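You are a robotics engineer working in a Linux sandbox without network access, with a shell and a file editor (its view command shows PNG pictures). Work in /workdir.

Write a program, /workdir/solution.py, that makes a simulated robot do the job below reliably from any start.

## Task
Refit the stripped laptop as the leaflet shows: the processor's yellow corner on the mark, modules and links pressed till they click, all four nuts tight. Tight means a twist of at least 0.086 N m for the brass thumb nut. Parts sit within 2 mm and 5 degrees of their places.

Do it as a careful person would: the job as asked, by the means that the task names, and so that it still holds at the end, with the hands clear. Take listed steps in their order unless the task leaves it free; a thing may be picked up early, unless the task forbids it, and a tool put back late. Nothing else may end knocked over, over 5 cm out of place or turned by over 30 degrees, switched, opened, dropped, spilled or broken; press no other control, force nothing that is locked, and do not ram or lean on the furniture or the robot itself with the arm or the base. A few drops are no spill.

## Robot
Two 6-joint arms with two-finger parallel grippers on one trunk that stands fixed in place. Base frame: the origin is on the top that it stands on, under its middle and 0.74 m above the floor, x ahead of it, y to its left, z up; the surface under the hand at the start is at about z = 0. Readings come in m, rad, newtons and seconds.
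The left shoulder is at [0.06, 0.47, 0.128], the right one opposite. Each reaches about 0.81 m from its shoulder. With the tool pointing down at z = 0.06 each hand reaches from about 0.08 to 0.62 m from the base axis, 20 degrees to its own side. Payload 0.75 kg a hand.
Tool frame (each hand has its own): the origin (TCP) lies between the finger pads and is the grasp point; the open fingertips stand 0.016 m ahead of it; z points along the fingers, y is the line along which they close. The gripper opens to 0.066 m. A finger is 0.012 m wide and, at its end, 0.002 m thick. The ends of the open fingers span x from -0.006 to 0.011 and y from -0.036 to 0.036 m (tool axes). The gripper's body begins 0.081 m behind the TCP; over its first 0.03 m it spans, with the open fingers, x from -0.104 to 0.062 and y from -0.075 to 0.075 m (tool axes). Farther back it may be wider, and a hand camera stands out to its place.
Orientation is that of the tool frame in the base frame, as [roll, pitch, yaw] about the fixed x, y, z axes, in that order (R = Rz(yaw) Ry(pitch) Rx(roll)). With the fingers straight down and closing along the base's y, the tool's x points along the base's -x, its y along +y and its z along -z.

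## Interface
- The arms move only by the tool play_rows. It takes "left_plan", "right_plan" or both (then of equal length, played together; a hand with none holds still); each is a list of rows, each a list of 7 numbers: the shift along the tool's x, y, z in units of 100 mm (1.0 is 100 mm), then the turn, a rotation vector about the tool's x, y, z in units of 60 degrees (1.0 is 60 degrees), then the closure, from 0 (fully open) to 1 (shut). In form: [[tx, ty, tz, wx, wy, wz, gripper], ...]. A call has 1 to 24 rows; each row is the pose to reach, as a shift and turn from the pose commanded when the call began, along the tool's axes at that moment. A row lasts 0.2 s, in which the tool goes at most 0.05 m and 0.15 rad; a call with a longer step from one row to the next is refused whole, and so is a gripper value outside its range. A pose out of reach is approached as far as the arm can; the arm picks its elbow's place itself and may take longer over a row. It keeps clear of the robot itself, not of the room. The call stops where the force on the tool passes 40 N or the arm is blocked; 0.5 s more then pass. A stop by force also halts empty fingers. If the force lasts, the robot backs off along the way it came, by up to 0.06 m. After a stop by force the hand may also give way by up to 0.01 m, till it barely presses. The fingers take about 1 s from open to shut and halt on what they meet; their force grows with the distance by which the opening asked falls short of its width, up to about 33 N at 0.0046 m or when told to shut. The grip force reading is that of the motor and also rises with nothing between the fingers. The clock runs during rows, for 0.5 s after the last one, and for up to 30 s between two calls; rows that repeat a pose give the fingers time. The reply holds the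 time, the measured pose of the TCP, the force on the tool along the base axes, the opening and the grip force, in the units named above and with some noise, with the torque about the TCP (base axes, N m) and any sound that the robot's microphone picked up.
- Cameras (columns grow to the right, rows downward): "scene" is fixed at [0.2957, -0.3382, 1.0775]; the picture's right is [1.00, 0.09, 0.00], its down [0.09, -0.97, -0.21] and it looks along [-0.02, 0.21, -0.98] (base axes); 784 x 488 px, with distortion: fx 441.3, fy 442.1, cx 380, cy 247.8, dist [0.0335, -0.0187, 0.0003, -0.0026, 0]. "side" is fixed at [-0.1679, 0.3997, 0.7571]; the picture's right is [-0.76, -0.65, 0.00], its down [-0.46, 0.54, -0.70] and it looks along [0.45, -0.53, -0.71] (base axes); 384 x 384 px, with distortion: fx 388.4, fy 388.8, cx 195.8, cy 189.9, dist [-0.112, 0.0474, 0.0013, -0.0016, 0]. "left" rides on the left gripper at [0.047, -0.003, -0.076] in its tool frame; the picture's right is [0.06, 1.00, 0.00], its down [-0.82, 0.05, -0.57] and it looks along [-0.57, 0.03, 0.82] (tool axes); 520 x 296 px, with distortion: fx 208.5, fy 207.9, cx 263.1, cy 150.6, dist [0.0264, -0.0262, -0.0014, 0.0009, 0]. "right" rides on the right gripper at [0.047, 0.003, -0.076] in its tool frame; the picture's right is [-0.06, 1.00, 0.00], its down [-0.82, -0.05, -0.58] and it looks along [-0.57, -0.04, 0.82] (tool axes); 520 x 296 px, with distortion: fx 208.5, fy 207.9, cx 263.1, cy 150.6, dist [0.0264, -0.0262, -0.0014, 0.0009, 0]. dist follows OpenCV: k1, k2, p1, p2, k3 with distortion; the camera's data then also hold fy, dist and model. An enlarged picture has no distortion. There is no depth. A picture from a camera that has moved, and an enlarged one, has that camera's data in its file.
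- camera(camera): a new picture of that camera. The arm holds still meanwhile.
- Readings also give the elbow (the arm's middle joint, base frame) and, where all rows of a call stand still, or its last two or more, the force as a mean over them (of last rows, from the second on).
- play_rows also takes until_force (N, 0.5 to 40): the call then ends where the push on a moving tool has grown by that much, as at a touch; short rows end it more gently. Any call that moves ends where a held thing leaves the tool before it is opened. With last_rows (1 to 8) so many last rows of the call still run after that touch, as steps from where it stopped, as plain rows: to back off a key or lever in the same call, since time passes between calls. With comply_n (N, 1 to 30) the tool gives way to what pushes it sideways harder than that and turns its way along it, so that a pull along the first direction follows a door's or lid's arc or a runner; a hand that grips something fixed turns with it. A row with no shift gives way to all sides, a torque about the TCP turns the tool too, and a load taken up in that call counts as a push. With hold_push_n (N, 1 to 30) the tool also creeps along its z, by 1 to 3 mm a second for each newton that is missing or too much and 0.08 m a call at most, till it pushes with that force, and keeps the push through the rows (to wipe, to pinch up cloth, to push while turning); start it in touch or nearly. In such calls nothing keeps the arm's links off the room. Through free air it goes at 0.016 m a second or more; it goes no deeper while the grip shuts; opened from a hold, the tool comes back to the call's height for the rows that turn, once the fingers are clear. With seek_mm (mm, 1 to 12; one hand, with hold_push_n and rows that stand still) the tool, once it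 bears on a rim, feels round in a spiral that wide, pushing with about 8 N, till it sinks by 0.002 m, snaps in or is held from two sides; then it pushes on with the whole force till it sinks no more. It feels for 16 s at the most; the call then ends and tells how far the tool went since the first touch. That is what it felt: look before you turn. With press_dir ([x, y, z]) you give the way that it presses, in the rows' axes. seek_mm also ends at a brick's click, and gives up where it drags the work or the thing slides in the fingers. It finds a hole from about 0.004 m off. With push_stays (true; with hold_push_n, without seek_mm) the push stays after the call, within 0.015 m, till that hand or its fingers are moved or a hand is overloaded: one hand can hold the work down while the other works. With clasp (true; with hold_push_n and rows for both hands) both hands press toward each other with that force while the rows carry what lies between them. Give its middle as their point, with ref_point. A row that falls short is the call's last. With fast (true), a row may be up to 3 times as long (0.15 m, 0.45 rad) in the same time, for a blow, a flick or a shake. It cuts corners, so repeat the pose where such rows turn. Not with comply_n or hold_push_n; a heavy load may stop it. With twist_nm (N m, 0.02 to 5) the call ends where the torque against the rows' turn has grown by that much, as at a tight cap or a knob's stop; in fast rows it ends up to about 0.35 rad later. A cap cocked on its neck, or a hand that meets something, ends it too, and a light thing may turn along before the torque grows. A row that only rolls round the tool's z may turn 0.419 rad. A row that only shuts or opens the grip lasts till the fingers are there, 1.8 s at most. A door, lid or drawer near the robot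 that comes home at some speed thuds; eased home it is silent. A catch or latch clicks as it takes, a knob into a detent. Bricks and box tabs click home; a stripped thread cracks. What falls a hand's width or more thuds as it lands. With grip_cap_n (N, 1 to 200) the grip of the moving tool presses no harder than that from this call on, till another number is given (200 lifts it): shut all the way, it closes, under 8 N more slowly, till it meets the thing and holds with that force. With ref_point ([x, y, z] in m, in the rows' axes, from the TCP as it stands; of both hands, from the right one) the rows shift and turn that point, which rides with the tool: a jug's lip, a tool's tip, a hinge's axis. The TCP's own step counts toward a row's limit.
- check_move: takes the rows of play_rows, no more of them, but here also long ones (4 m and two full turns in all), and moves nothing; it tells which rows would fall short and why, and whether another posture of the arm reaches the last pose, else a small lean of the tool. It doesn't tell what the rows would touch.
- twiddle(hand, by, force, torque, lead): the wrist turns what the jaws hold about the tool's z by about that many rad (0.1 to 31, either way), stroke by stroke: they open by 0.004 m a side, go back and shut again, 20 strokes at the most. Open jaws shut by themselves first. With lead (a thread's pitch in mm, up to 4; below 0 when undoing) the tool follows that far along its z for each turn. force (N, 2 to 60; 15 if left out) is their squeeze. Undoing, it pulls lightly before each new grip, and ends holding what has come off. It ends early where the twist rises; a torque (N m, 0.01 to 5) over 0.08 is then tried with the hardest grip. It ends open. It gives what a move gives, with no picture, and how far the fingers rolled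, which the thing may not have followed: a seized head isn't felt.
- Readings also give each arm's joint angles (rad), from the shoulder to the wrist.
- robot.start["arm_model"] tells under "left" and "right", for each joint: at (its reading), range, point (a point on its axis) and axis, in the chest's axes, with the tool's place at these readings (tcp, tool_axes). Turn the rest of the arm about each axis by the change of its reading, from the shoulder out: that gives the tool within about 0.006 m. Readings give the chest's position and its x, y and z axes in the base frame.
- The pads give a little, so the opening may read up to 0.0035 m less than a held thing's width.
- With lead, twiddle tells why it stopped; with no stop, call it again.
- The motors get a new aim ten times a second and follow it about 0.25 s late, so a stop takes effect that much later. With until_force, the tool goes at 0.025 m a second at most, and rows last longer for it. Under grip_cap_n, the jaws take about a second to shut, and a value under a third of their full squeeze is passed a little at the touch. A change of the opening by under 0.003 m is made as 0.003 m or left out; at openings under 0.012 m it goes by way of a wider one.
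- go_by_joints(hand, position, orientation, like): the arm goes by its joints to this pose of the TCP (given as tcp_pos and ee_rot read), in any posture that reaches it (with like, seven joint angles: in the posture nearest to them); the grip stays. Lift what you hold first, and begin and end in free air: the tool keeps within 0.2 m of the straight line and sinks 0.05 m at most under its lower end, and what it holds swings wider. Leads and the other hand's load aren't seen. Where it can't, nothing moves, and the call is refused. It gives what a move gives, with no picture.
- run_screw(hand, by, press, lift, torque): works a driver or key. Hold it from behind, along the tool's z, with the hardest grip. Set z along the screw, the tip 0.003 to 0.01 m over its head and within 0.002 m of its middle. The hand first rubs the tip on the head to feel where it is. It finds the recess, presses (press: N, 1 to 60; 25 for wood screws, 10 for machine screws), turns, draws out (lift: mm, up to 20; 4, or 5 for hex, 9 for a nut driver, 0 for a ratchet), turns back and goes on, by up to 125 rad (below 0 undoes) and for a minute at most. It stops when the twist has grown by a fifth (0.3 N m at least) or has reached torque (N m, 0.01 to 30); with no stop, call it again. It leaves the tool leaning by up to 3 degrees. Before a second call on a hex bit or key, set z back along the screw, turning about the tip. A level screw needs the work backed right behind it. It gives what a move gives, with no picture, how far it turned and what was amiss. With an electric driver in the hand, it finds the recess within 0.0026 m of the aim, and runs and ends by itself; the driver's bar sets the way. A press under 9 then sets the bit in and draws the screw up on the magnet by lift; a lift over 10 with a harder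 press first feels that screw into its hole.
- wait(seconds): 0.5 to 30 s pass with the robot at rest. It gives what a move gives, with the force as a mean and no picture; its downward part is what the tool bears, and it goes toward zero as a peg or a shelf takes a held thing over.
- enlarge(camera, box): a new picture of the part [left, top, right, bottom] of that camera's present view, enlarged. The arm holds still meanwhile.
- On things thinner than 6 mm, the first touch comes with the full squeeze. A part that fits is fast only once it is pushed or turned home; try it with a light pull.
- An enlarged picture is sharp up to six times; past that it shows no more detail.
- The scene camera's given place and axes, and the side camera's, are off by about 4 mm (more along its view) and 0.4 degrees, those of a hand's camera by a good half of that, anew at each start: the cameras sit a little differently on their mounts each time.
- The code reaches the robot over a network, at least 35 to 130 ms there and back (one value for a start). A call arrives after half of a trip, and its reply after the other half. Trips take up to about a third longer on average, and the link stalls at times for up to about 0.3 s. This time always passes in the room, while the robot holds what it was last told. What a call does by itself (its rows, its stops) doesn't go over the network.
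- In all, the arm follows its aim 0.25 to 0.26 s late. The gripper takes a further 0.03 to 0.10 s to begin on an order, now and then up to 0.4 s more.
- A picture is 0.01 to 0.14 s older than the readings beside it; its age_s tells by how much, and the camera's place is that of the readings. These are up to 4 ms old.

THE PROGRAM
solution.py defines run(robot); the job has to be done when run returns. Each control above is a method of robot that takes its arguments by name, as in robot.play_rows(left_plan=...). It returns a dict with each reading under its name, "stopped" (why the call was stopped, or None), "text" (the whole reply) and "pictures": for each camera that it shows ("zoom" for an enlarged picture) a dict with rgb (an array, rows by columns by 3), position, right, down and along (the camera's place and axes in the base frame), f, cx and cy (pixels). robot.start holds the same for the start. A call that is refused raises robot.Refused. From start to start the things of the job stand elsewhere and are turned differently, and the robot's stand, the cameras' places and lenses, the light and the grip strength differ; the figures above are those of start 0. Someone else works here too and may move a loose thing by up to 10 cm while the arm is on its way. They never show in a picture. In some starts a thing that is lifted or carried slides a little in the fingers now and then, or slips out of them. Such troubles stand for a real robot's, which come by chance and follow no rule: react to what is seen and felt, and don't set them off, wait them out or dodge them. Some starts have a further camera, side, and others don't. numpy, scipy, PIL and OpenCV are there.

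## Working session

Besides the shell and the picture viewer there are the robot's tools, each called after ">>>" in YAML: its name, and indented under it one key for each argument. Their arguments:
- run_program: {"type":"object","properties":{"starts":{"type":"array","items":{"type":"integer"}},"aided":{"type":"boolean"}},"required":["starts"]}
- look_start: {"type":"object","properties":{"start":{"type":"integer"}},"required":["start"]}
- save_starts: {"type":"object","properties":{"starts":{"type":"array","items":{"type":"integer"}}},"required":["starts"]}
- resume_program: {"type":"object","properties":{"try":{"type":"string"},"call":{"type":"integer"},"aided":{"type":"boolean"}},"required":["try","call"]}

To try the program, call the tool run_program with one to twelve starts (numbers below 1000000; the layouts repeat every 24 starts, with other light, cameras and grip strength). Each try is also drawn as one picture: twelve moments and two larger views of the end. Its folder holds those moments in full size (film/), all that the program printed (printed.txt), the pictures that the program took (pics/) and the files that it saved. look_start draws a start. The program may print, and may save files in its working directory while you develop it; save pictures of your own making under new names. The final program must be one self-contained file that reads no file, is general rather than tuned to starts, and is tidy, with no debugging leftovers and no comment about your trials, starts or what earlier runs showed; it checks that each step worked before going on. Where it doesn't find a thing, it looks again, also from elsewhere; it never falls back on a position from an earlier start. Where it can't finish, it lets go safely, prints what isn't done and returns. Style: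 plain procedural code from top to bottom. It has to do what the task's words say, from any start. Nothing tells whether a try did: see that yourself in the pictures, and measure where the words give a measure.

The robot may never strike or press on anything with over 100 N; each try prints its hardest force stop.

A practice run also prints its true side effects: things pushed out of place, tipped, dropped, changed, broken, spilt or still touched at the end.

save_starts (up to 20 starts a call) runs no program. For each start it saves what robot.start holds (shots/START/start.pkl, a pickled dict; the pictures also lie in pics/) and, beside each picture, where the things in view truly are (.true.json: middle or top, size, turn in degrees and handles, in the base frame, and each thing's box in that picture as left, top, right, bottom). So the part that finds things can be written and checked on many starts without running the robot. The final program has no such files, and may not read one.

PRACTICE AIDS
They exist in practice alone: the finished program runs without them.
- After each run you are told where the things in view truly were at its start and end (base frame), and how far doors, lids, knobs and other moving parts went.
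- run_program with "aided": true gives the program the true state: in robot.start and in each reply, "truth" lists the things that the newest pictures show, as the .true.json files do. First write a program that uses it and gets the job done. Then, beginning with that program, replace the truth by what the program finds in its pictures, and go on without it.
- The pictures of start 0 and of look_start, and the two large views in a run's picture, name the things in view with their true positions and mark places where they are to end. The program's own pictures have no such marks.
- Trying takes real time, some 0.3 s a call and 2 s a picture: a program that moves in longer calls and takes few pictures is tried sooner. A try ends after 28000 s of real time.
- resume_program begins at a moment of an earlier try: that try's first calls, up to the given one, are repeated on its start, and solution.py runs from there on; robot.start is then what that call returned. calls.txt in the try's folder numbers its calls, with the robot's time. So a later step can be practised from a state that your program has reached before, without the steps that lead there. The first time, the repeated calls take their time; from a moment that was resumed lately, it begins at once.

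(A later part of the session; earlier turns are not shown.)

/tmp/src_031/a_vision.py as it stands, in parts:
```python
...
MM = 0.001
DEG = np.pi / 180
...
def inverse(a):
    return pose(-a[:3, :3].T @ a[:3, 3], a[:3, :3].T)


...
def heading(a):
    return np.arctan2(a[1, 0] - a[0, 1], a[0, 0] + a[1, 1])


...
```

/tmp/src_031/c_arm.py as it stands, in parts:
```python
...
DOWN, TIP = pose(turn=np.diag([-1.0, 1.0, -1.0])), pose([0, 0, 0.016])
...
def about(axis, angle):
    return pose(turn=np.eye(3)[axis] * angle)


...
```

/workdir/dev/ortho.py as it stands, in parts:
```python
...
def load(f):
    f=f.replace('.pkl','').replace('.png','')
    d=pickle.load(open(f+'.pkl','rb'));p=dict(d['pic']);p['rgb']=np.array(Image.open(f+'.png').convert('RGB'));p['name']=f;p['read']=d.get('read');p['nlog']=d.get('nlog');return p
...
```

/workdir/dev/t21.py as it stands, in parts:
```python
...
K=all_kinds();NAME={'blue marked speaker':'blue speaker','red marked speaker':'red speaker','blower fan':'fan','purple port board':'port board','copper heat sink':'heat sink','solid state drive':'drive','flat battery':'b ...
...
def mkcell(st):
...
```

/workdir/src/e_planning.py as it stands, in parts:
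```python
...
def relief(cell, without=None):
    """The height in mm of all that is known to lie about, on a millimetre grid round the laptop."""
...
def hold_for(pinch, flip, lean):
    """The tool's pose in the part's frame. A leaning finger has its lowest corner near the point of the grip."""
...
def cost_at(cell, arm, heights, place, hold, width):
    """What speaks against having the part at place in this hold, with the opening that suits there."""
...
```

```bash
cd /workdir && cat dev/t21.py | head -40; cat /tmp/ed.py; ls /tmp/mc*.pkl; python dev/s.py 31 2>&1 | head -150
```

```text
exec(open("/workdir/dev/lib.py").read())
import json
K=all_kinds();NAME={'blue marked speaker':'blue speaker','red marked speaker':'red speaker','blower fan':'fan','purple port board':'port board','copper heat sink':'heat sink','solid state drive':'drive','flat battery':'battery','brass thumb nut':'nut'}
can_reach=lambda *a:True
def mkcell(st):
    start=pickle.load(open(f'/workdir/shots/{st}/start.pkl','rb'));truth={}
    for f in glob.glob(f'/workdir/shots/{st}/pics/*.true.json'):
        for t in json.load(open(f))['things']: truth[tuple(t['centre'])]=t
    sh={0:-.1,10:-.1,16:-.1,6:-.05,7:-.05,8:-.05,23:-.05,21:.05}.get(st,0)
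    cell=dict(laptop=pose([.305,-.041+sh,0],[0,0,-np.pi/2]),mat=shape(mat_prisms(),50),prisms=laptop_prisms(),bench=shape(laptop_prisms(),2),doubts=[],rests=[],loose=[],fitted=[],kinds=K,arms=[new_arm(start,h) for h in HANDS])
    cell['leaflet']=(pickle.load(open('/workdir/dev/leaflets.pkl','rb'))[st%24][0]*MM,0.222)
    for t in truth.values():
        n=NAME.get(t['name'],t['name']);m=K[n]['model'];T=pose(t['centre'],[0,0,t['yaw']*DEG])@pose(-(m['low']+m['high'])/2)
        if t['tilt']>45: n="toppled nut"; T=pose([*t['centre'][:2],0],[0,0,0.02]); cell['loose'].append(dict(kind=K[n],pose=T)); continue
        T[2,3]=max(T[2,3],t['foot_top_z'][1]-m['high'][2]) 
        cell['loose'].append(dict(kind=K[n],pose=T))
    return cell
if __name__=='__main__':
  for st in map(int,sys.argv[1:]):
    cell=mkcell(st);t0=time.time();out=[]
    for n,k in ORDER:
        u,v,z=K[n]['seats'][k];seat=cell['laptop']@pose(np.array([u,v,z])*MM)
        th=(loose_ones(cell,n,seat)+[None])[0]
        if th:
            s=n.split()[0][:4]+n.split()[-1][0]+':'
            for leg in range(3):
                w=plan(cell,th,seat)
                if not w: s+='NONE';break
                s+=f"{w['arm']['hand'][0].upper()}{np.degrees(w['lean']):.0f}({w['cost']:.1f})"
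                if w['final']: break
                th.update(pose=w['goal']); th.update(w.get('after',{}))
            if len(s)>18 or 'NONE' in s or w['cost']>2: out.append(s)
            forget(cell,th)
        if n=='nut': seat[2,3]=0.0298
        settle(cell,dict(kind=K[n]),seat,True,None)
    print(st,f'{time.time()-t0:.0f}s',*out,flush=True)
def sub(path, a, b):
    s = open(path).read()
    assert s.count(a) == 1, (path, s.count(a), a[:60])
    open(path, "w").write(s.replace(a, b))
/tmp/mc1.pkl
/tmp/mc2.pkl
blue speaker 0
    031:51   OK  [-138.1 -76.2 17.9 h0.1 t1.5]          52s n77    take 1/0 spotF 0 lower 2 push 0 F6
    031:52   BAD                                      2267s n146   take 0/5 spotF 4 lower 0 push 0 F3
    031:53   OK  [-138.4 -75.9 17.0 h0.2 t1.3]          51s n125   take 1/0 spotF 0 lower 2 push 0 F7
    031:54   OK  [-138.3 -75.4 17.2 h-0.2 t0.1]         48s n145   take 1/0 spotF 0 lower 2 push 0 F8
    031:55   OK  [-138.2 -76.0 17.5 h-0.4 t0.3]         52s n121   take 1/0 spotF 0 lower 2 push 0 F9
    031:56   OK  [-138.0 -76.1 17.4 h-0.2 t1.0]         47s n71    take 1/0 spotF 0 lower 2 push 0 F8
    031:59   OK  [-137.5 -75.8 17.3 h0.0 t0.5]          93s n151   take 2/0 spotF 0 lower 4 push 0 F7
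    031:60   OK  [-138.4 -76.4 17.5 h-0.1 t0.5]         48s n70    take 1/0 spotF 0 lower 2 push 0 F8
    031:61   OK  [-138.3 -75.8 17.5 h0.2 t1.2]          58s n70    take 1/0 spotF 0 lower 3 push 0 F8
    031:62   OK  [-138.0 -75.7 17.2 h0.2 t1.2]          46s n140   take 1/0 spotF 0 lower 2 push 0 F7
    031:63   OK  [-138.3 -75.9 17.4 h-0.3 t1.0]         53s n139   take 1/0 spotF 0 lower 2 push 0 F5
    031:68   OK  [-137.2 -75.8 17.4 h0.0 t0.6]          43s n255   take 1/0 spotF 0 lower 2 push 0 F8
red speaker 0
    031:51   OK  [138.7 -76.2 17.3 h0.1 t1.1]           53s n125   take 1/0 spotF 0 lower 2 push 0 F6
    031:53   OK  [138.4 -76.1 17.2 h0.0 t1.3]           48s n172   take 1/0 spotF 0 lower 2 push 0 F10
    031:54   OK  [137.7 -75.8 17.4 h-0.2 t1.5]          46s n195   take 1/0 spotF 0 lower 2 push 0 F10
    031:55   OK  [137.7 -76.3 17.6 h0.3 t0.7]           64s n168   take 1/0 spotF 0 lower 2 push 0 F8
    031:56   OK  [138.3 -76.4 17.2 h-0.1 t1.3]          44s n119   take 1/0 spotF 0 lower 2 push 0 F10
    031:59   OK  [138.1 -75.7 17.3 h0.1 t1.4]           50s n239   take 1/0 spotF 0 lower 2 push 0 F7
    031:60   OK  [138.0 -76.1 17.5 h0.1 t0.7]           47s n117   take 1/0 spotF 0 lower 2 push 0 F6
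    031:61   OK  [137.7 -75.6 17.5 h-0.1 t0.5]          48s n134   take 1/0 spotF 0 lower 2 push 0 F9
    031:62   OK  [137.5 -75.7 17.1 h-0.0 t1.3]          51s n188   take 1/0 spotF 0 lower 2 push 0 F9
    031:63   OK  [138.1 -76.0 17.8 h0.2 t1.6]          106s n192   take 1/0 spotF 1 lower 2 push 0 F8
    031:68   OK  [137.8 -76.1 17.2 h0.1 t1.2]           48s n301   take 1/0 spotF 0 lower 2 push 0 F8
fan 0
    031:51   OK  [-120.0 66.1 17.4 h-0.6 t0.8]          52s n173   take 1/0 spotF 0 lower 2 push 0 F5
    031:53   OK  [-119.9 66.4 16.6 h0.1 t0.4]           48s n221   take 1/0 spotF 0 lower 2 push 0 F10
    031:54   OK  [-119.5 66.2 17.0 h-0.1 t0.3]          48s n242   take 1/0 spotF 0 lower 2 push 0 F8
    031:55   OK  [-120.2 65.9 17.1 h0.0 t0.3]           53s n226   take 1/0 spotF 0 lower 2 push 0 F8
    031:56   OK  [-119.5 66.5 17.0 h0.0 t0.4]           50s n167   take 1/0 spotF 0 lower 2 push 0 F9
    031:59   OK  [-119.4 66.3 16.5 h0.0 t0.2]           49s n287   take 1/0 spotF 0 lower 2 push 0 F11
    031:60   OK  [-119.3 66.6 16.8 h-0.1 t0.3]          44s n162   take 1/0 spotF 0 lower 2 push 0 F12
    031:61   OK  [-119.8 66.3 16.9 h-0.3 t0.3]          48s n182   take 1/0 spotF 0 lower 2 push 0 F10
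    031:62   OK  [-119.7 66.2 16.7 h-0.2 t0.4]          84s n236   take 1/1 spotF 1 lower 2 push 0 F6
    031:63   OK  [-119.6 66.4 16.9 h-0.1 t0.4]          48s n327   take 1/0 spotF 0 lower 2 push 0 F5
    031:68   OK  [-119.6 66.6 16.9 h-0.0 t0.4]          46s n350   take 1/0 spotF 0 lower 2 push 0 F10
fan 1
    031:51   OK  [120.2 66.3 16.7 h-0.1 t0.1]           52s n225   take 1/0 spotF 0 lower 2 push 0 F6
    031:53   OK  [120.3 66.2 16.9 h0.0 t0.1]            50s n269   take 1/0 spotF 0 lower 2 push 0 F6
    031:54   OK  [120.4 66.0 16.9 h0.0 t0.6]            51s n291   take 1/0 spotF 0 lower 2 push 0 F6
    031:55   OK  [119.5 66.4 17.3 h-0.0 t0.6]           51s n275   take 1/0 spotF 0 lower 2 push 0 F8
    031:56   OK  [119.7 66.4 16.6 h0.0 t0.1]            53s n223   take 1/0 spotF 0 lower 2 push 0 F13
    031:59   OK  [119.6 65.5 16.9 h0.3 t0.3]            45s n336   take 1/0 spotF 0 lower 2 push 0 F14
    031:60   OK  [119.8 65.9 16.7 h-0.3 t0.1]           49s n210   take 1/0 spotF 0 lower 2 push 0 F9
    031:61   OK  [119.4 66.5 17.1 h0.2 t0.7]            46s n232   take 1/0 spotF 0 lower 2 push 0 F6
    031:62   OK  [120.7 65.6 16.3 h-0.1 t0.4]           64s n320   take 1/0 spotF 0 lower 3 push 0 F7
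    031:63   OK  [119.9 65.6 16.9 h-0.1 t0.5]           53s n374   take 1/0 spotF 0 lower 2 push 0 F10
    031:68   OK  [120.1 66.2 16.7 h0.0 t0.1]            48s n399   take 1/0 spotF 0 lower 2 push 0 F8
port board 0
    031:51   OK  [128.4 10.1 17.1 h-0.1 t0.1]           44s n273   take 1/0 spotF 0 lower 2 push 0 F10
    031:53   OK  [128.4 10.1 17.4 h0.1 t0.0]            45s n316   take 1/0 spotF 0 lower 2 push 0 F13
    031:54   OK  [128.9 10.3 17.5 h0.1 t0.6]            46s n338   take 1/0 spotF 0 lower 2 push 0 F7
    031:55   OK  [128.8 9.6 17.3 h0.2 t0.0]             42s n334   take 1/0 spotF 0 lower 2 push 0 F12
    031:56   OK  [128.6 10.1 17.2 h0.0 t0.1]            41s n273   take 1/0 spotF 0 lower 2 push 0 F10
    031:59   OK  [129.2 10.4 16.8 h-0.1 t0.2]           42s n384   take 1/0 spotF 0 lower 2 push 0 F6
    031:60   OK  [128.8 9.4 17.2 h0.2 t0.1]             43s n258   take 1/0 spotF 0 lower 2 push 0 F12
    031:61   OK  [129.2 9.7 17.5 h0.2 t0.4]             42s n280   take 1/0 spotF 0 lower 2 push 0 F8
    031:62   OK  [128.2 10.4 16.8 h0.1 t0.1]            45s n384   take 1/0 spotF 0 lower 2 push 0 F14
    031:63   OK  [128.4 10.2 17.4 h0.1 t0.4]            49s n422   take 1/0 spotF 0 lower 2 push 0 F8
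    031:68   OK  [129.0 10.4 17.4 h-0.1 t0.3]          146s n446   take 2/0 spotF 0 lower 11 push 0 F26
processor 0
    031:51   OK  [-0.1 62.2 22.8 h-0.1 t0.2]            45s n318   take 1/0 spotF 0 lower 2 push 0 F6
    031:53   OK  [-0.8 62.1 22.8 h0.0 t0.5]             49s n363   take 1/0 spotF 0 lower 2 push 0 F9
    031:54   OK  [-0.5 62.2 22.9 h0.0 t0.5]             47s n386   take 1/0 spotF 0 lower 2 push 0 F10
    031:55   OK  [-0.2 61.8 22.6 h0.3 t0.6]             49s n379   take 1/0 spotF 0 lower 2 push 0 F7
    031:56   OK  [-0.1 62.1 22.7 h-0.1 t0.4]            45s n319   take 1/0 spotF 0 lower 2 push 0 F6
    031:59   OK  [-0.3 62.3 22.6 h0.1 t0.5]             40s n431   take 1/0 spotF 0 lower 2 push 0 F10
    031:60   OK  [-0.5 62.3 22.8 h0.0 t0.7]             42s n306   take 1/0 spotF 0 lower 2 push 0 F12
    031:61   OK  [-0.1 61.9 22.6 h0.2 t0.7]             43s n327   take 1/0 spotF 0 lower 2 push 0 F8
    031:62   OK  [0.2 61.8 22.1 h-0.1 t0.7]             45s n432   take 1/0 spotF 0 lower 2 push 0 F8
    031:63   OK  [-0.5 62.3 22.7 h0.1 t0.3]             44s n470   take 1/0 spotF 0 lower 2 push 0 F6
    031:68   OK  [-0.5 62.0 22.7 h0.2 t0.6]             44s n626   take 1/0 spotF 0 lower 2 push 0 F10
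heat sink 0
    031:51   OK  [-0.7 62.6 18.6 h-0.2 t0.2]            58s n362   take 1/0 spotF 0 lower 2 push 0 F5
    031:53   OK  [-0.2 61.9 18.4 h-0.0 t0.4]            45s n412   take 1/0 spotF 0 lower 2 push 0 F12
    031:54   OK  [-0.2 61.2 18.5 h-0.0 t0.5]            46s n435   take 1/0 spotF 0 lower 2 push 0 F9
    031:55   OK  [-0.6 62.7 18.5 h-0.1 t0.4]            45s n429   take 1/0 spotF 0 lower 2 push 0 F5
    031:56   OK  [-0.3 61.9 18.0 h-0.3 t0.6]            52s n368   take 1/0 spotF 0 lower 2 push 0 F10
    031:59   OK  [-0.2 62.3 18.2 h-0.3 t0.3]            46s n474   take 1/0 spotF 0 lower 2 push 0 F6
    031:60   OK  [-0.2 62.5 17.7 h-0.0 t0.0]            42s n352   take 1/0 spotF 0 lower 2 push 0 F8
    031:61   OK  [0.3 62.5 18.6 h0.2 t0.9]             102s n374   take 2/0 spotF 0 lower 3 push 0 F5
    031:62   OK  [-0.8 62.3 17.7 h0.2 t0.2]             44s n479   take 1/0 spotF 0 lower 2 push 0 F8
    031:63   OK  [-0.6 61.7 18.2 h-0.0 t0.1]            59s n514   take 1/0 spotF 0 lower 2 push 0 F9
    031:68   OK  [-0.6 62.3 18.7 h-0.1 t0.4]            43s n673   take 1/0 spotF 0 lower 2 push 0 F5
nut 0
    031:51   OK  [33.2 46.1 29.5 h-0.1 t0.5]           384s n422   take 2/0 spotF 0 lower 11 push 0 F10
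    031:53   OK  [33.2 46.2 29.8 h-0.2 t0.9]           382s n458   take 2/0 spotF 0 lower 11 push 0 F12
    031:54   OK  [33.0 46.5 29.8 h0.1 t0.3]            361s n484   take 2/0 spotF 0 lower 11 push 0 F10
    031:55   OK  [33.5 45.8 30.1 h0.2 t1.1]            358s n476   take 2/0 spotF 0 lower 11 push 0 F10
    031:56   OK  [33.3 46.0 29.6 h0.5 t0.5]            315s n426   take 1/0 spotF 0 lower 9 push 0 F12
    031:59   OK  [33.2 46.0 29.0 h-0.2 t0.1]           337s n526   take 2/0 spotF 0 lower 11 push 0 F11
    031:60   OK  [32.8 45.9 29.6 h0.1 t0.1]            295s n399   take 1/0 spotF 0 lower 9 push 0 F11
    031:61   OK  [33.1 46.2 30.1 h0.2 t0.5]            351s n477   take 2/0 spotF 0 lower 11 push 0 F11
    031:62   OK  [33.1 46.1 29.3 h-0.2 t0.8]           380s n525   take 2/0 spotF 0 lower 12 push 0 F10
    031:63   OK  [33.0 46.2 29.4 h-0.4 t0.7]           321s n574   take 1/0 spotF 0 lower 9 push 0 F10
    031:68   OK  [33.5 45.9 29.7 h0.0 t0.5]            326s n721   take 1/0 spotF 0 lower 10 push 0 F12
nut 1
    031:51   OK  [-32.7 46.0 29.7 h-0.2 t0.0]          391s n668   take 2/0 spotF 0 lower 11 push 0 F10
    031:53   OK  [-33.1 45.6 30.0 h0.2 t0.3]           310s n704   take 1/0 spotF 0 lower 9 push 0 F11
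    031:54   OK  [-32.8 46.1 29.7 h0.4 t0.1]           415s n707   take 2/1 spotF 1 lower 12 push 0 F10
    031:55   OK  [-32.5 45.8 30.4 h0.3 t0.4]           315s n701   take 1/0 spotF 0 lower 9 push 0 F10
    031:56   OK  [-32.8 45.9 30.0 h0.2 t0.2]           366s n630   take 2/0 spotF 0 lower 11 push 0 F12
    031:59   OK  [-33.0 46.0 29.6 h0.1 t0.2]           365s n741   take 2/0 spotF 0 lower 12 push 0 F12
    031:60   OK  [-33.6 45.8 29.9 h-0.2 t0.3]          293s n587   take 1/0 spotF 0 lower 9 push 0 F10
    031:61   OK  [-32.8 46.2 29.9 h0.4 t0.2]           335s n709   take 2/0 spotF 0 lower 11 push 0 F12
    031:62   OK  [-33.3 46.0 29.4 h0.0 t0.3]           366s n763   take 2/0 spotF 0 lower 12 push 0 F10
    031:63   OK  [-33.4 45.6 29.8 h-0.4 t0.2]          326s n760   take 1/0 spotF 0 lower 9 push 0 F10
    031:68   OK  [-33.4 45.4 29.9 h-0.2 t0.3]          297s n917   take 1/0 spotF 0 lower 10 push 0 F10
radio card 0
    031:51   OK  [120.0 -30.9 23.0 h-2.1 t0.3]          96s n914   take 1/0 spotF 0 lower 4 push 1 F11
    031:53   OK  [120.0 -31.1 23.1 h-0.9 t0.4]          84s n896   take 1/0 spotF 0 lower 3 push 1 F15
    031:54   OK  [119.8 -30.8 23.7 h0.3 t0.3]          121s n957   take 2/0 spotF 0 lower 5 push 0 F10
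    031:55   OK  [119.8 -31.0 23.7 h-0.4 t0.4]         107s n895   take 2/0 spotF 0 lower 4 push 0 F9
    031:56   OK  [119.7 -30.7 23.7 h0.5 t0.7]          106s n875   take 2/0 spotF 0 lower 4 push 0 F13
    031:59   OK  [120.0 -31.2 23.1 h-0.2 t0.2]          79s n981   take 1/0 spotF 0 lower 3 push 1 F14
    031:60   OK  [120.0 -31.1 23.1 h-0.1 t0.1]          72s n780   take 1/0 spotF 0 lower 3 push 0 F8
    031:61   OK  [120.0 -31.4 23.4 h1.3 t0.4]           88s n924   take 1/0 spotF 0 lower 3 push 0 F9
    031:62   OK  [119.8 -30.9 23.0 h-1.1 t0.0]          82s n991   take 1/0 spotF 0 lower 3 push 1 F14
    031:63   OK  [119.8 -30.9 24.1 h0.5 t0.8]           94s n963   take 1/0 spotF 0 lower 4 push 0 F7
    031:68   OK  [120.1 -31.0 23.2 h-0.1 t0.5]         102s n1099  take 1/0 spotF 0 lower 5 push 1 F18
drive 0
    031:51   OK  [-119.0 14.9 23.1 h-0.7 t1.4]          77s n1004  take 1/0 spotF 0 lower 3 push 4 F22
    031:53   OK  [-119.1 15.2 22.6 h-0.6 t0.8]          79s n976   take 1/0 spotF 0 lower 3 push 4 F25
    031:54   OK  [-119.3 14.7 22.7 h-0.4 t1.2]          95s n1065  take 1/0 spotF 0 lower 4 push 3 F22
    031:55   OK  [-119.0 14.7 22.9 h-0.6 t0.8]          77s n989   take 1/0 spotF 0 lower 3 push 3 F19
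    031:56   OK  [-119.2 14.6 22.9 h-0.3 t0.9]          74s n975   take 1/0 spotF 0 lower 3 push 3 F19
    031:59   OK  [-118.7 14.9 22.5 h-0.6 t0.5]          81s n1059  take 1/0 spotF 0 lower 3 push 4 F24
    031:60   OK  [-119.1 15.2 22.3 h-0.8 t0.6]          82s n850   take 1/0 spotF 0 lower 3 push 4 F20
    031:61   OK  [-119.0 15.1 22.9 h-0.2 t0.7]          86s n1011  take 1/0 spotF 0 lower 3 push 4 F25
    031:62   OK  [-119.0 14.8 22.5 h-0.1 t0.8]          75s n1066  take 1/0 spotF 0 lower 3 push 3 F20
    031:63   OK  [-119.1 15.3 22.8 h-0.5 t0.7]          86s n1061  take 1/0 spotF 0 lower 3 push 3 F19
    031:68   OK  [-119.1 15.0 22.9 h0.2 t0.4]          107s n1205  take 2/0 spotF 0 lower 5 push 3 F19
drive 1
    031:51   OK  [-118.7 -22.8 23.5 h-0.3 t0.7]         79s n1077  take 1/0 spotF 0 lower 3 push 3 F17
    031:53   OK  [-118.9 -22.9 23.5 h0.2 t0.2]          84s n1053  take 1/0 spotF 0 lower 3 push 3 F21
    031:54   OK  [-118.8 -23.1 23.7 h0.1 t1.2]         104s n1163  take 1/0 spotF 0 lower 5 push 4 F23
    031:55   OK  [-118.6 -22.8 23.6 h-0.4 t1.2]         74s n1063  take 1/0 spotF 0 lower 3 push 3 F23
    031:56   OK  [-118.7 -23.0 23.5 h-0.2 t1.2]         66s n1052  take 1/0 spotF 0 lower 3 push 3 F18
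    031:59   OK  [-119.1 -23.1 23.4 h0.5 t0.7]         110s n1144  take 1/0 spotF 0 lower 6 push 4 F20
    031:60   OK  [-119.0 -22.6 22.4 h-0.7 t0.6]         79s n936   take 1/0 spotF 0 lower 3 push 4 F23
    031:61   OK  [-119.1 -22.9 22.6 h-0.5 t0.7]         98s n1102  take 1/0 spotF 0 lower 4 push 3 F18
    031:62   OK  [-119.4 -23.1 22.7 h-0.0 t0.5]         87s n1139  take 1/0 spotF 0 lower 4 push 3 F18
    031:63   OK  [-119.2 -23.0 22.5 h0.1 t0.9]         106s n1138  take 1/0 spotF 0 lower 4 push 4 F25
    031:68   OK  [-119.3 -22.9 22.7 h0.0 t0.9]          82s n1316  take 1/0 spotF 0 lower 3 push 4 F26
memory module 0
    031:51   OK  [-40.3 11.0 23.6 h0.4 t0.8]           132s n1155  take 1/1 spotF 0 lower 5 push 3 F20
    031:53   OK  [-40.0 10.9 22.4 h-0.0 t1.2]           67s n1137  take 1/0 spotF 0 lower 3 push 2 F16
    031:54   OK  [-40.1 11.0 22.9 h-0.7 t0.8]           89s n1276  take 1/0 spotF 0 lower 4 push 3 F17
    031:55   OK  [-40.1 11.2 22.9 h-0.3 t0.9]           68s n1137  take 1/0 spotF 0 lower 3 push 3 F17
```

```bash
cd /workdir && python dev/s.py 31 2>&1 | sed -n '150,260p'
```

```text
    031:55   OK  [-40.1 11.2 22.9 h-0.3 t0.9]           68s n1137  take 1/0 spotF 0 lower 3 push 3 F17
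    031:56   OK  [-40.1 10.9 22.9 h-0.1 t0.7]           99s n1121  take 1/0 spotF 0 lower 5 push 3 F17
    031:59   OK  [-40.3 11.1 22.5 h-0.3 t1.2]           65s n1271  take 1/0 spotF 0 lower 3 push 3 F17
    031:60   OK  [-40.0 10.9 22.7 h-0.6 t0.1]           83s n1016  take 1/0 spotF 0 lower 4 push 3 F20
    031:61   OK  [-39.9 11.1 22.5 h-0.5 t0.9]           66s n1204  take 1/0 spotF 0 lower 3 push 3 F19
    031:62   OK  [-40.1 11.1 23.1 h0.4 t1.2]            70s n1230  take 1/0 spotF 0 lower 3 push 3 F19
    031:63   OK  [-40.1 10.8 22.8 h0.3 t0.3]            72s n1241  take 1/0 spotF 0 lower 3 push 3 F20
    031:68   OK  [-40.0 10.9 23.7 h-0.6 t0.9]           70s n1397  take 1/0 spotF 0 lower 4 push 3 F19
memory module 1
    031:51   OK  [39.1 11.1 23.3 h-0.3 t0.5]           123s n1281  take 1/0 spotF 0 lower 6 push 5 F23
    031:53   OK  [40.0 11.3 22.9 h0.0 t0.8]            104s n1204  take 2/0 spotF 0 lower 4 push 3 F20
    031:54   OK  [39.9 11.0 23.0 h-0.5 t0.9]            78s n1367  take 1/0 spotF 0 lower 3 push 3 F20
    031:55   OK  [40.2 11.2 22.7 h-0.4 t0.8]            90s n1203  take 1/0 spotF 0 lower 3 push 3 F19
    031:56   OK  [40.0 11.4 22.9 h-0.4 t0.8]            83s n1231  take 1/0 spotF 0 lower 3 push 3 F21
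    031:59   OK  [40.2 11.2 22.2 h0.4 t0.8]             63s n1338  take 1/0 spotF 0 lower 3 push 4 F21
    031:60   OK  [39.8 11.1 22.7 h-0.4 t0.5]            76s n1109  take 1/0 spotF 0 lower 3 push 3 F21
    031:61   OK  [40.1 11.1 22.8 h-0.4 t0.8]            95s n1277  take 1/0 spotF 0 lower 5 push 3 F18
    031:62   OK  [39.3 11.5 23.0 h-0.8 t0.3]            76s n1298  take 1/0 spotF 0 lower 3 push 4 F24
    031:63   OK  [39.9 10.9 22.9 h-0.6 t0.6]            82s n1311  take 1/0 spotF 0 lower 3 push 2 F16
    031:68   OK  [39.8 11.4 22.7 h-0.3 t0.6]            64s n1477  take 1/0 spotF 0 lower 3 push 3 F18
battery 0
    031:51   OK  [0.3 -69.6 17.7 h-0.1 t0.2]            59s n1413  take 1/0 spotF 0 lower 3 push 0 F8
    031:53   OK  [-0.2 -69.5 16.6 h-0.1 t0.2]           55s n1302  take 1/0 spotF 0 lower 2 push 0 F7
    031:54   OK  [-0.1 -69.6 17.1 h0.2 t0.1]            47s n1441  take 1/0 spotF 0 lower 2 push 0 F8
    031:55   OK  [0.5 -69.4 17.1 h-0.0 t0.1]            71s n1286  take 1/1 spotF 0 lower 2 push 0 F7
    031:56   OK  [0.5 -69.8 16.9 h-0.1 t0.1]            54s n1315  take 1/0 spotF 0 lower 3 push 0 F9
    031:59   OK  [0.1 -70.2 17.0 h0.1 t0.2]             45s n1407  take 1/0 spotF 0 lower 2 push 0 F8
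    031:60   OK  [0.7 -69.7 17.0 h-0.0 t0.1]            76s n1188  take 1/0 spotF 0 lower 4 push 0 F10
    031:61   OK  [-0.2 -69.4 17.0 h0.0 t0.5]            43s n1387  take 1/0 spotF 0 lower 2 push 0 F6
    031:62   OK  [-0.1 -69.5 17.1 h-0.1 t0.3]           46s n1378  take 1/0 spotF 0 lower 2 push 0 F7
    031:63   OK  [-0.8 -70.4 17.0 h-0.1 t0.3]           53s n1389  take 1/0 spotF 0 lower 2 push 0 F6
    031:68   OK  [0.6 -69.6 17.2 h-0.1 t0.1]            51s n1549  take 1/0 spotF 0 lower 2 push 0 F12
nut 2
    031:51   OK  [101.5 -70.0 30.6 h0.1 t0.6]          357s n1477  take 2/0 spotF 0 lower 11 push 0 F13
    031:53   OK  [101.5 -70.0 30.8 h0.1 t0.4]          505s n1353  take 2/0 spotF 1 lower 11 push 0 F14
    031:54   OK  [101.5 -70.2 30.6 h0.3 t0.4]          301s n1490  take 1/0 spotF 0 lower 9 push 0 F12
    031:55   OK  [101.6 -70.4 30.9 h0.2 t0.5]          364s n1363  take 2/0 spotF 0 lower 11 push 0 F14
    031:56   OK  [101.4 -70.2 30.5 h0.4 t0.3]          352s n1376  take 2/0 spotF 0 lower 11 push 0 F10
    031:59   OK  [101.3 -69.9 30.4 h0.2 t0.3]          332s n1455  take 2/0 spotF 0 lower 11 push 0 F11
    031:60   OK  [101.3 -70.1 30.5 h0.2 t0.4]          343s n1280  take 2/0 spotF 0 lower 11 push 0 F13
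    031:61   OK  [101.6 -70.3 30.9 h0.5 t0.1]          347s n1437  take 2/0 spotF 0 lower 11 push 0 F11
    031:62   OK  [101.1 -70.1 30.2 h-0.1 t0.1]         290s n1427  take 1/0 spotF 0 lower 9 push 0 F14
    031:63   OK  [101.3 -70.2 30.3 h0.1 t0.2]          375s n1441  take 2/0 spotF 0 lower 12 push 0 F12
    031:68   OK  [101.8 -70.3 31.0 h0.2 t0.3]          300s n1609  take 1/0 spotF 0 lower 9 push 0 F12
nut 3
    031:51   OK  [-101.2 -70.4 30.9 h0.3 t0.6]         377s n1699  take 2/0 spotF 0 lower 11 push 0 F14
    031:53   OK  [-100.8 -70.5 30.4 h-0.1 t0.4]        355s n1690  take 2/0 spotF 0 lower 11 push 0 F12
    031:54   OK  [-101.0 -70.2 30.2 h-0.2 t0.3]        357s n1671  take 2/0 spotF 0 lower 11 push 0 F10
    031:55   OK  [-101.2 -70.2 30.2 h-0.0 t0.2]        297s n1594  take 1/0 spotF 0 lower 9 push 0 F11
    031:56   OK  [-101.4 -70.2 30.2 h0.1 t0.1]         347s n1609  take 2/0 spotF 0 lower 11 push 0 F9
    031:59   OK  [-101.0 -69.8 30.3 h-0.4 t0.3]        372s n1667  take 2/0 spotF 0 lower 11 push 0 F10
    031:60   OK  [-100.8 -70.3 30.4 h-0.2 t0.3]        330s n1505  take 2/0 spotF 0 lower 11 push 0 F10
    031:61   OK  [-101.0 -70.5 30.5 h0.0 t0.7]         343s n1662  take 2/0 spotF 0 lower 11 push 0 F10
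    031:62   OK  [-101.3 -70.2 30.5 h0.1 t0.2]         306s n1593  take 1/0 spotF 0 lower 9 push 0 F11
    031:63   OK  [-101.1 -70.4 30.6 h-0.2 t0.1]        340s n1658  take 2/0 spotF 0 lower 11 push 0 F11
    031:68   OK  [-101.5 -70.4 30.4 h-0.0 t0.2]        351s n1801  take 2/0 spotF 0 lower 11 push 0 F12
red link 0
    031:51   OK  [-0.1 -29.2 22.8 h0.2 t1.9]            85s n1939  take 1/0 spotF 0 lower 3 push 2 F18
    031:53   OK  [0.4 -28.9 22.7 h0.1 t1.9]             75s n1917  take 1/0 spotF 0 lower 3 push 2 F16
    031:54   OK  [0.2 -29.3 23.0 h-0.3 t2.0]           624s n1906  take 2/3 spotF 1 lower 5 push 2 F16
    031:55   OK  [0.2 -28.7 22.5 h0.2 t1.9]             74s n1771  take 1/0 spotF 0 lower 3 push 3 F20
    031:56   OK  [-0.4 -29.2 22.7 h0.1 t1.7]           109s n1829  take 2/0 spotF 0 lower 5 push 2 F16
    031:59   OK  [0.1 -29.0 22.1 h0.2 t1.8]             73s n1920  take 1/0 spotF 0 lower 3 push 3 F20
    031:60   OK  [0.4 -28.9 22.4 h0.2 t1.8]             67s n1721  take 1/0 spotF 0 lower 3 push 2 F17
    031:61   OK  [0.0 -29.7 22.9 h0.4 t1.8]             63s n1897  take 1/0 spotF 0 lower 3 push 3 F17
    031:62   OK  [-0.1 -28.9 21.7 h0.2 t1.6]            73s n1778  take 1/0 spotF 0 lower 3 push 3 F18
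    031:63   OK  [0.1 -28.8 22.5 h-0.1 t1.9]            82s n1858  take 1/0 spotF 0 lower 4 push 2 F17
    031:68   BAD                                      3176s n2025  take 0/0 spotF 7 lower 0 push 0 F3
yellow link 0
    031:51   OK  [95.9 9.8 22.5 h-0.5 t1.0]             63s n2012  take 1/0 spotF 0 lower 3 push 3 F20
    031:53   OK  [95.7 10.1 22.6 h1.0 t1.5]            129s n1990  take 1/1 spotF 0 lower 3 push 3 F22
    031:54   OK  [95.7 10.1 22.7 h-0.4 t1.0]            64s n2491  take 1/0 spotF 0 lower 3 push 4 F22
    031:55   OK  [96.3 10.2 22.8 h0.1 t1.5]             76s n1844  take 1/0 spotF 0 lower 3 push 3 F21
    031:56   OK  [96.3 10.2 22.6 h0.2 t1.4]             71s n1941  take 1/0 spotF 0 lower 3 push 3 F20
    031:59   OK  [95.8 9.9 22.3 h0.1 t1.3]              69s n1999  take 1/0 spotF 0 lower 3 push 3 F19
    031:60   OK  [96.1 10.1 22.7 h0.2 t1.7]             76s n1789  take 1/0 spotF 0 lower 3 push 3 F17
    031:61   OK  [95.8 9.9 23.0 h-0.2 t1.1]             64s n1964  take 1/0 spotF 0 lower 3 push 2 F17
    031:62   OK  [95.8 9.9 22.2 h0.8 t0.6]              69s n1850  take 1/0 spotF 0 lower 3 push 2 F15
    031:63   OK  [96.1 10.0 22.4 h-0.1 t1.1]            71s n1935  take 1/0 spotF 0 lower 3 push 3 F23
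```

```bash
cd /workdir && cat > dev/t80.py <<'E'
exec(open("/workdir/dev/t21.py").read().split("if __name__")[0])
out=pickle.load(open("/tmp/mc1.pkl","rb"))+pickle.load(open("/tmp/mc2.pkl","rb"))
print(len(out))
def holds(cell,th,T,H,leans,skews,rolls):
    kind=th["kind"]; best=(np.inf,)
    flips=np.arange(0,360,15 if kind["round"] else 180)*DEG
    for arm in cell["arms"]:
      for pinch in kind["grips"]:
        for lean in leans:
          for flip in flips:
            for sk in skews:
              for ro in rolls:
                hold=hold_for(pinch,flip+sk*DEG,lean*DEG)@TIP@about(0,ro*DEG)@inverse(TIP)
                c,o,room=cost_at(cell,arm,H,T,hold,pinch[5]*MM)
                if c<best[0]: best=(round(c,1),arm["hand"][0],lean,sk,ro)
    return best
L=[0,10,-10,20,-20,28,-28,35,-35]
for st,n,T,c in out:
    if c<np.inf and c<3.5: continue
    cell=mkcell(st); th=[t for t in cell["loose"] if t["kind"]["name"]==n][0]; H=relief(cell,th)
    th=dict(th,kind=K[n])
    print(st,n[:4],(T[:3,3]/MM).round(),round(heading(T)/DEG),round(c,1),"| lean",holds(cell,th,T,H,[42,-42,48,-48],[0],[0]),"| skew",holds(cell,th,T,H,L,[15,-15,25,-25],[0]),"| roll",holds(cell,th,T,H,L,[0],[12,-12]),flush=True)
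E
python dev/t80.py
```

```text
930
4 blue [ 78. 314.   0.] 94 inf | lean (1.9, 'l', 42, 0, 0) | skew (0.5, 'l', 35, -25, 0) | roll (1.0, 'l', 35, 0, -12)
5 nut [16. 94.  0.] 140 inf | lean (0.5, 'l', -48, 0, 0) | skew (inf,) | roll (inf,)
6 blue [ 20. 135.   0.] -24 inf | lean (2.2, 'l', -48, 0, 0) | skew (1.7, 'l', 35, 25, 0) | roll (1.6, 'l', 35, 0, 12)
7 red  [  21. -134.    0.] 37 inf | lean (1.3, 'r', -48, 0, 0) | skew (1.3, 'r', 35, 25, 0) | roll (1.2, 'r', 35, 0, 12)
10 red  [   8. -249.    0.] 30 inf | lean (2.3, 'r', -48, 0, 0) | skew (0.6, 'r', 35, 25, 0) | roll (0.5, 'r', -35, 0, -12)
11 blue [ 12. 116.   0.] 127 inf | lean (0.4, 'l', -48, 0, 0) | skew (inf,) | roll (1.8, 'l', 35, 0, -12)
11 nut [54. 65.  0.] -139 3.8 | lean (0.0, 'l', -48, 0, 0) | skew (0.7, 'l', 35, -25, 0) | roll (0.6, 'l', 35, 0, 12)
12 blue [ 17. 113.   0.] -7 inf | lean (0.8, 'l', -48, 0, 0) | skew (inf,) | roll (1.7, 'l', 35, 0, 12)
19 blue [ 83. 302.   0.] -71 inf | lean (inf,) | skew (0.3, 'l', 35, 25, 0) | roll (0.2, 'l', 35, 0, 12)
21 red  [  -7. -218.    0.] 177 inf | lean (0.2, 'r', -48, 0, 0) | skew (2.0, 'r', 35, -15, 0) | roll (1.4, 'r', 35, 0, -12)
23 nut [-11. 127.   0.] 59 inf | lean (1.7, 'l', -48, 0, 0) | skew (inf,) | roll (inf,)
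23 nut [ -2. 170.   0.] 37 inf | lean (0.2, 'l', -48, 0, 0) | skew (inf,) | roll (inf,)
0 nut [ 14. 102.   0.] 48 inf | lean (0.5, 'l', -48, 0, 0) | skew (inf,) | roll (inf,)
4 blue [ 89. 305.   0.] 107 inf | lean (2.3, 'l', 42, 0, 0) | skew (0.4, 'l', 35, 25, 0) | roll (0.4, 'l', 35, 0, 12)
7 nut [  8. 122.   0.] 107 inf | lean (0.5, 'l', -48, 0, 0) | skew (inf,) | roll (inf,)
9 blue [ 24. 315.   0.] 149 3.6 | lean (1.0, 'l', 42, 0, 0) | skew (inf,) | roll (inf,)
10 red  [  33. -292.    0.] -11 inf | lean (inf,) | skew (0.7, 'r', 35, 25, 0) | roll (0.7, 'r', 35, 0, 12)
10 red  [  24. -298.    0.] 0 3.8 | lean (2.9, 'r', -48, 0, 0) | skew (1.0, 'r', 35, 25, 0) | roll (0.7, 'r', 35, 0, 12)
11 blue [ 9. 90.  0.] 127 inf | lean (1.1, 'l', -48, 0, 0) | skew (inf,) | roll (inf,)
12 blue [  4. 106.   0.] 8 inf | lean (0.9, 'l', -48, 0, 0) | skew (inf,) | roll (inf,)
12 blue [ 15. 124.   0.] 6 inf | lean (0.3, 'l', -48, 0, 0) | skew (inf,) | roll (1.8, 'l', 35, 0, 12)
15 red  [  42. -319.    0.] -119 inf | lean (inf,) | skew (0.7, 'r', 35, -25, 0) | roll (0.8, 'r', 35, 0, -12)
16 blue [13. 70.  0.] -109 inf | lean (inf,) | skew (inf,) | roll (inf,)
21 red  [  13. -142.    0.] 161 3.6 | lean (0.1, 'r', -48, 0, 0) | skew (2.1, 'r', 35, 15, 0) | roll (1.8, 'r', 35, 0, 12)
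22 red  [  25. -103.    0.] -158 inf | lean (2.6, 'r', -48, 0, 0) | skew (1.9, 'r', 35, -25, 0) | roll (2.1, 'r', 35, 0, -12)
22 red  [  34. -131.    0.] -141 inf | lean (0.1, 'r', -48, 0, 0) | skew (0.3, 'r', 35, 25, 0) | roll (0.3, 'r', 35, 0, 12)
```

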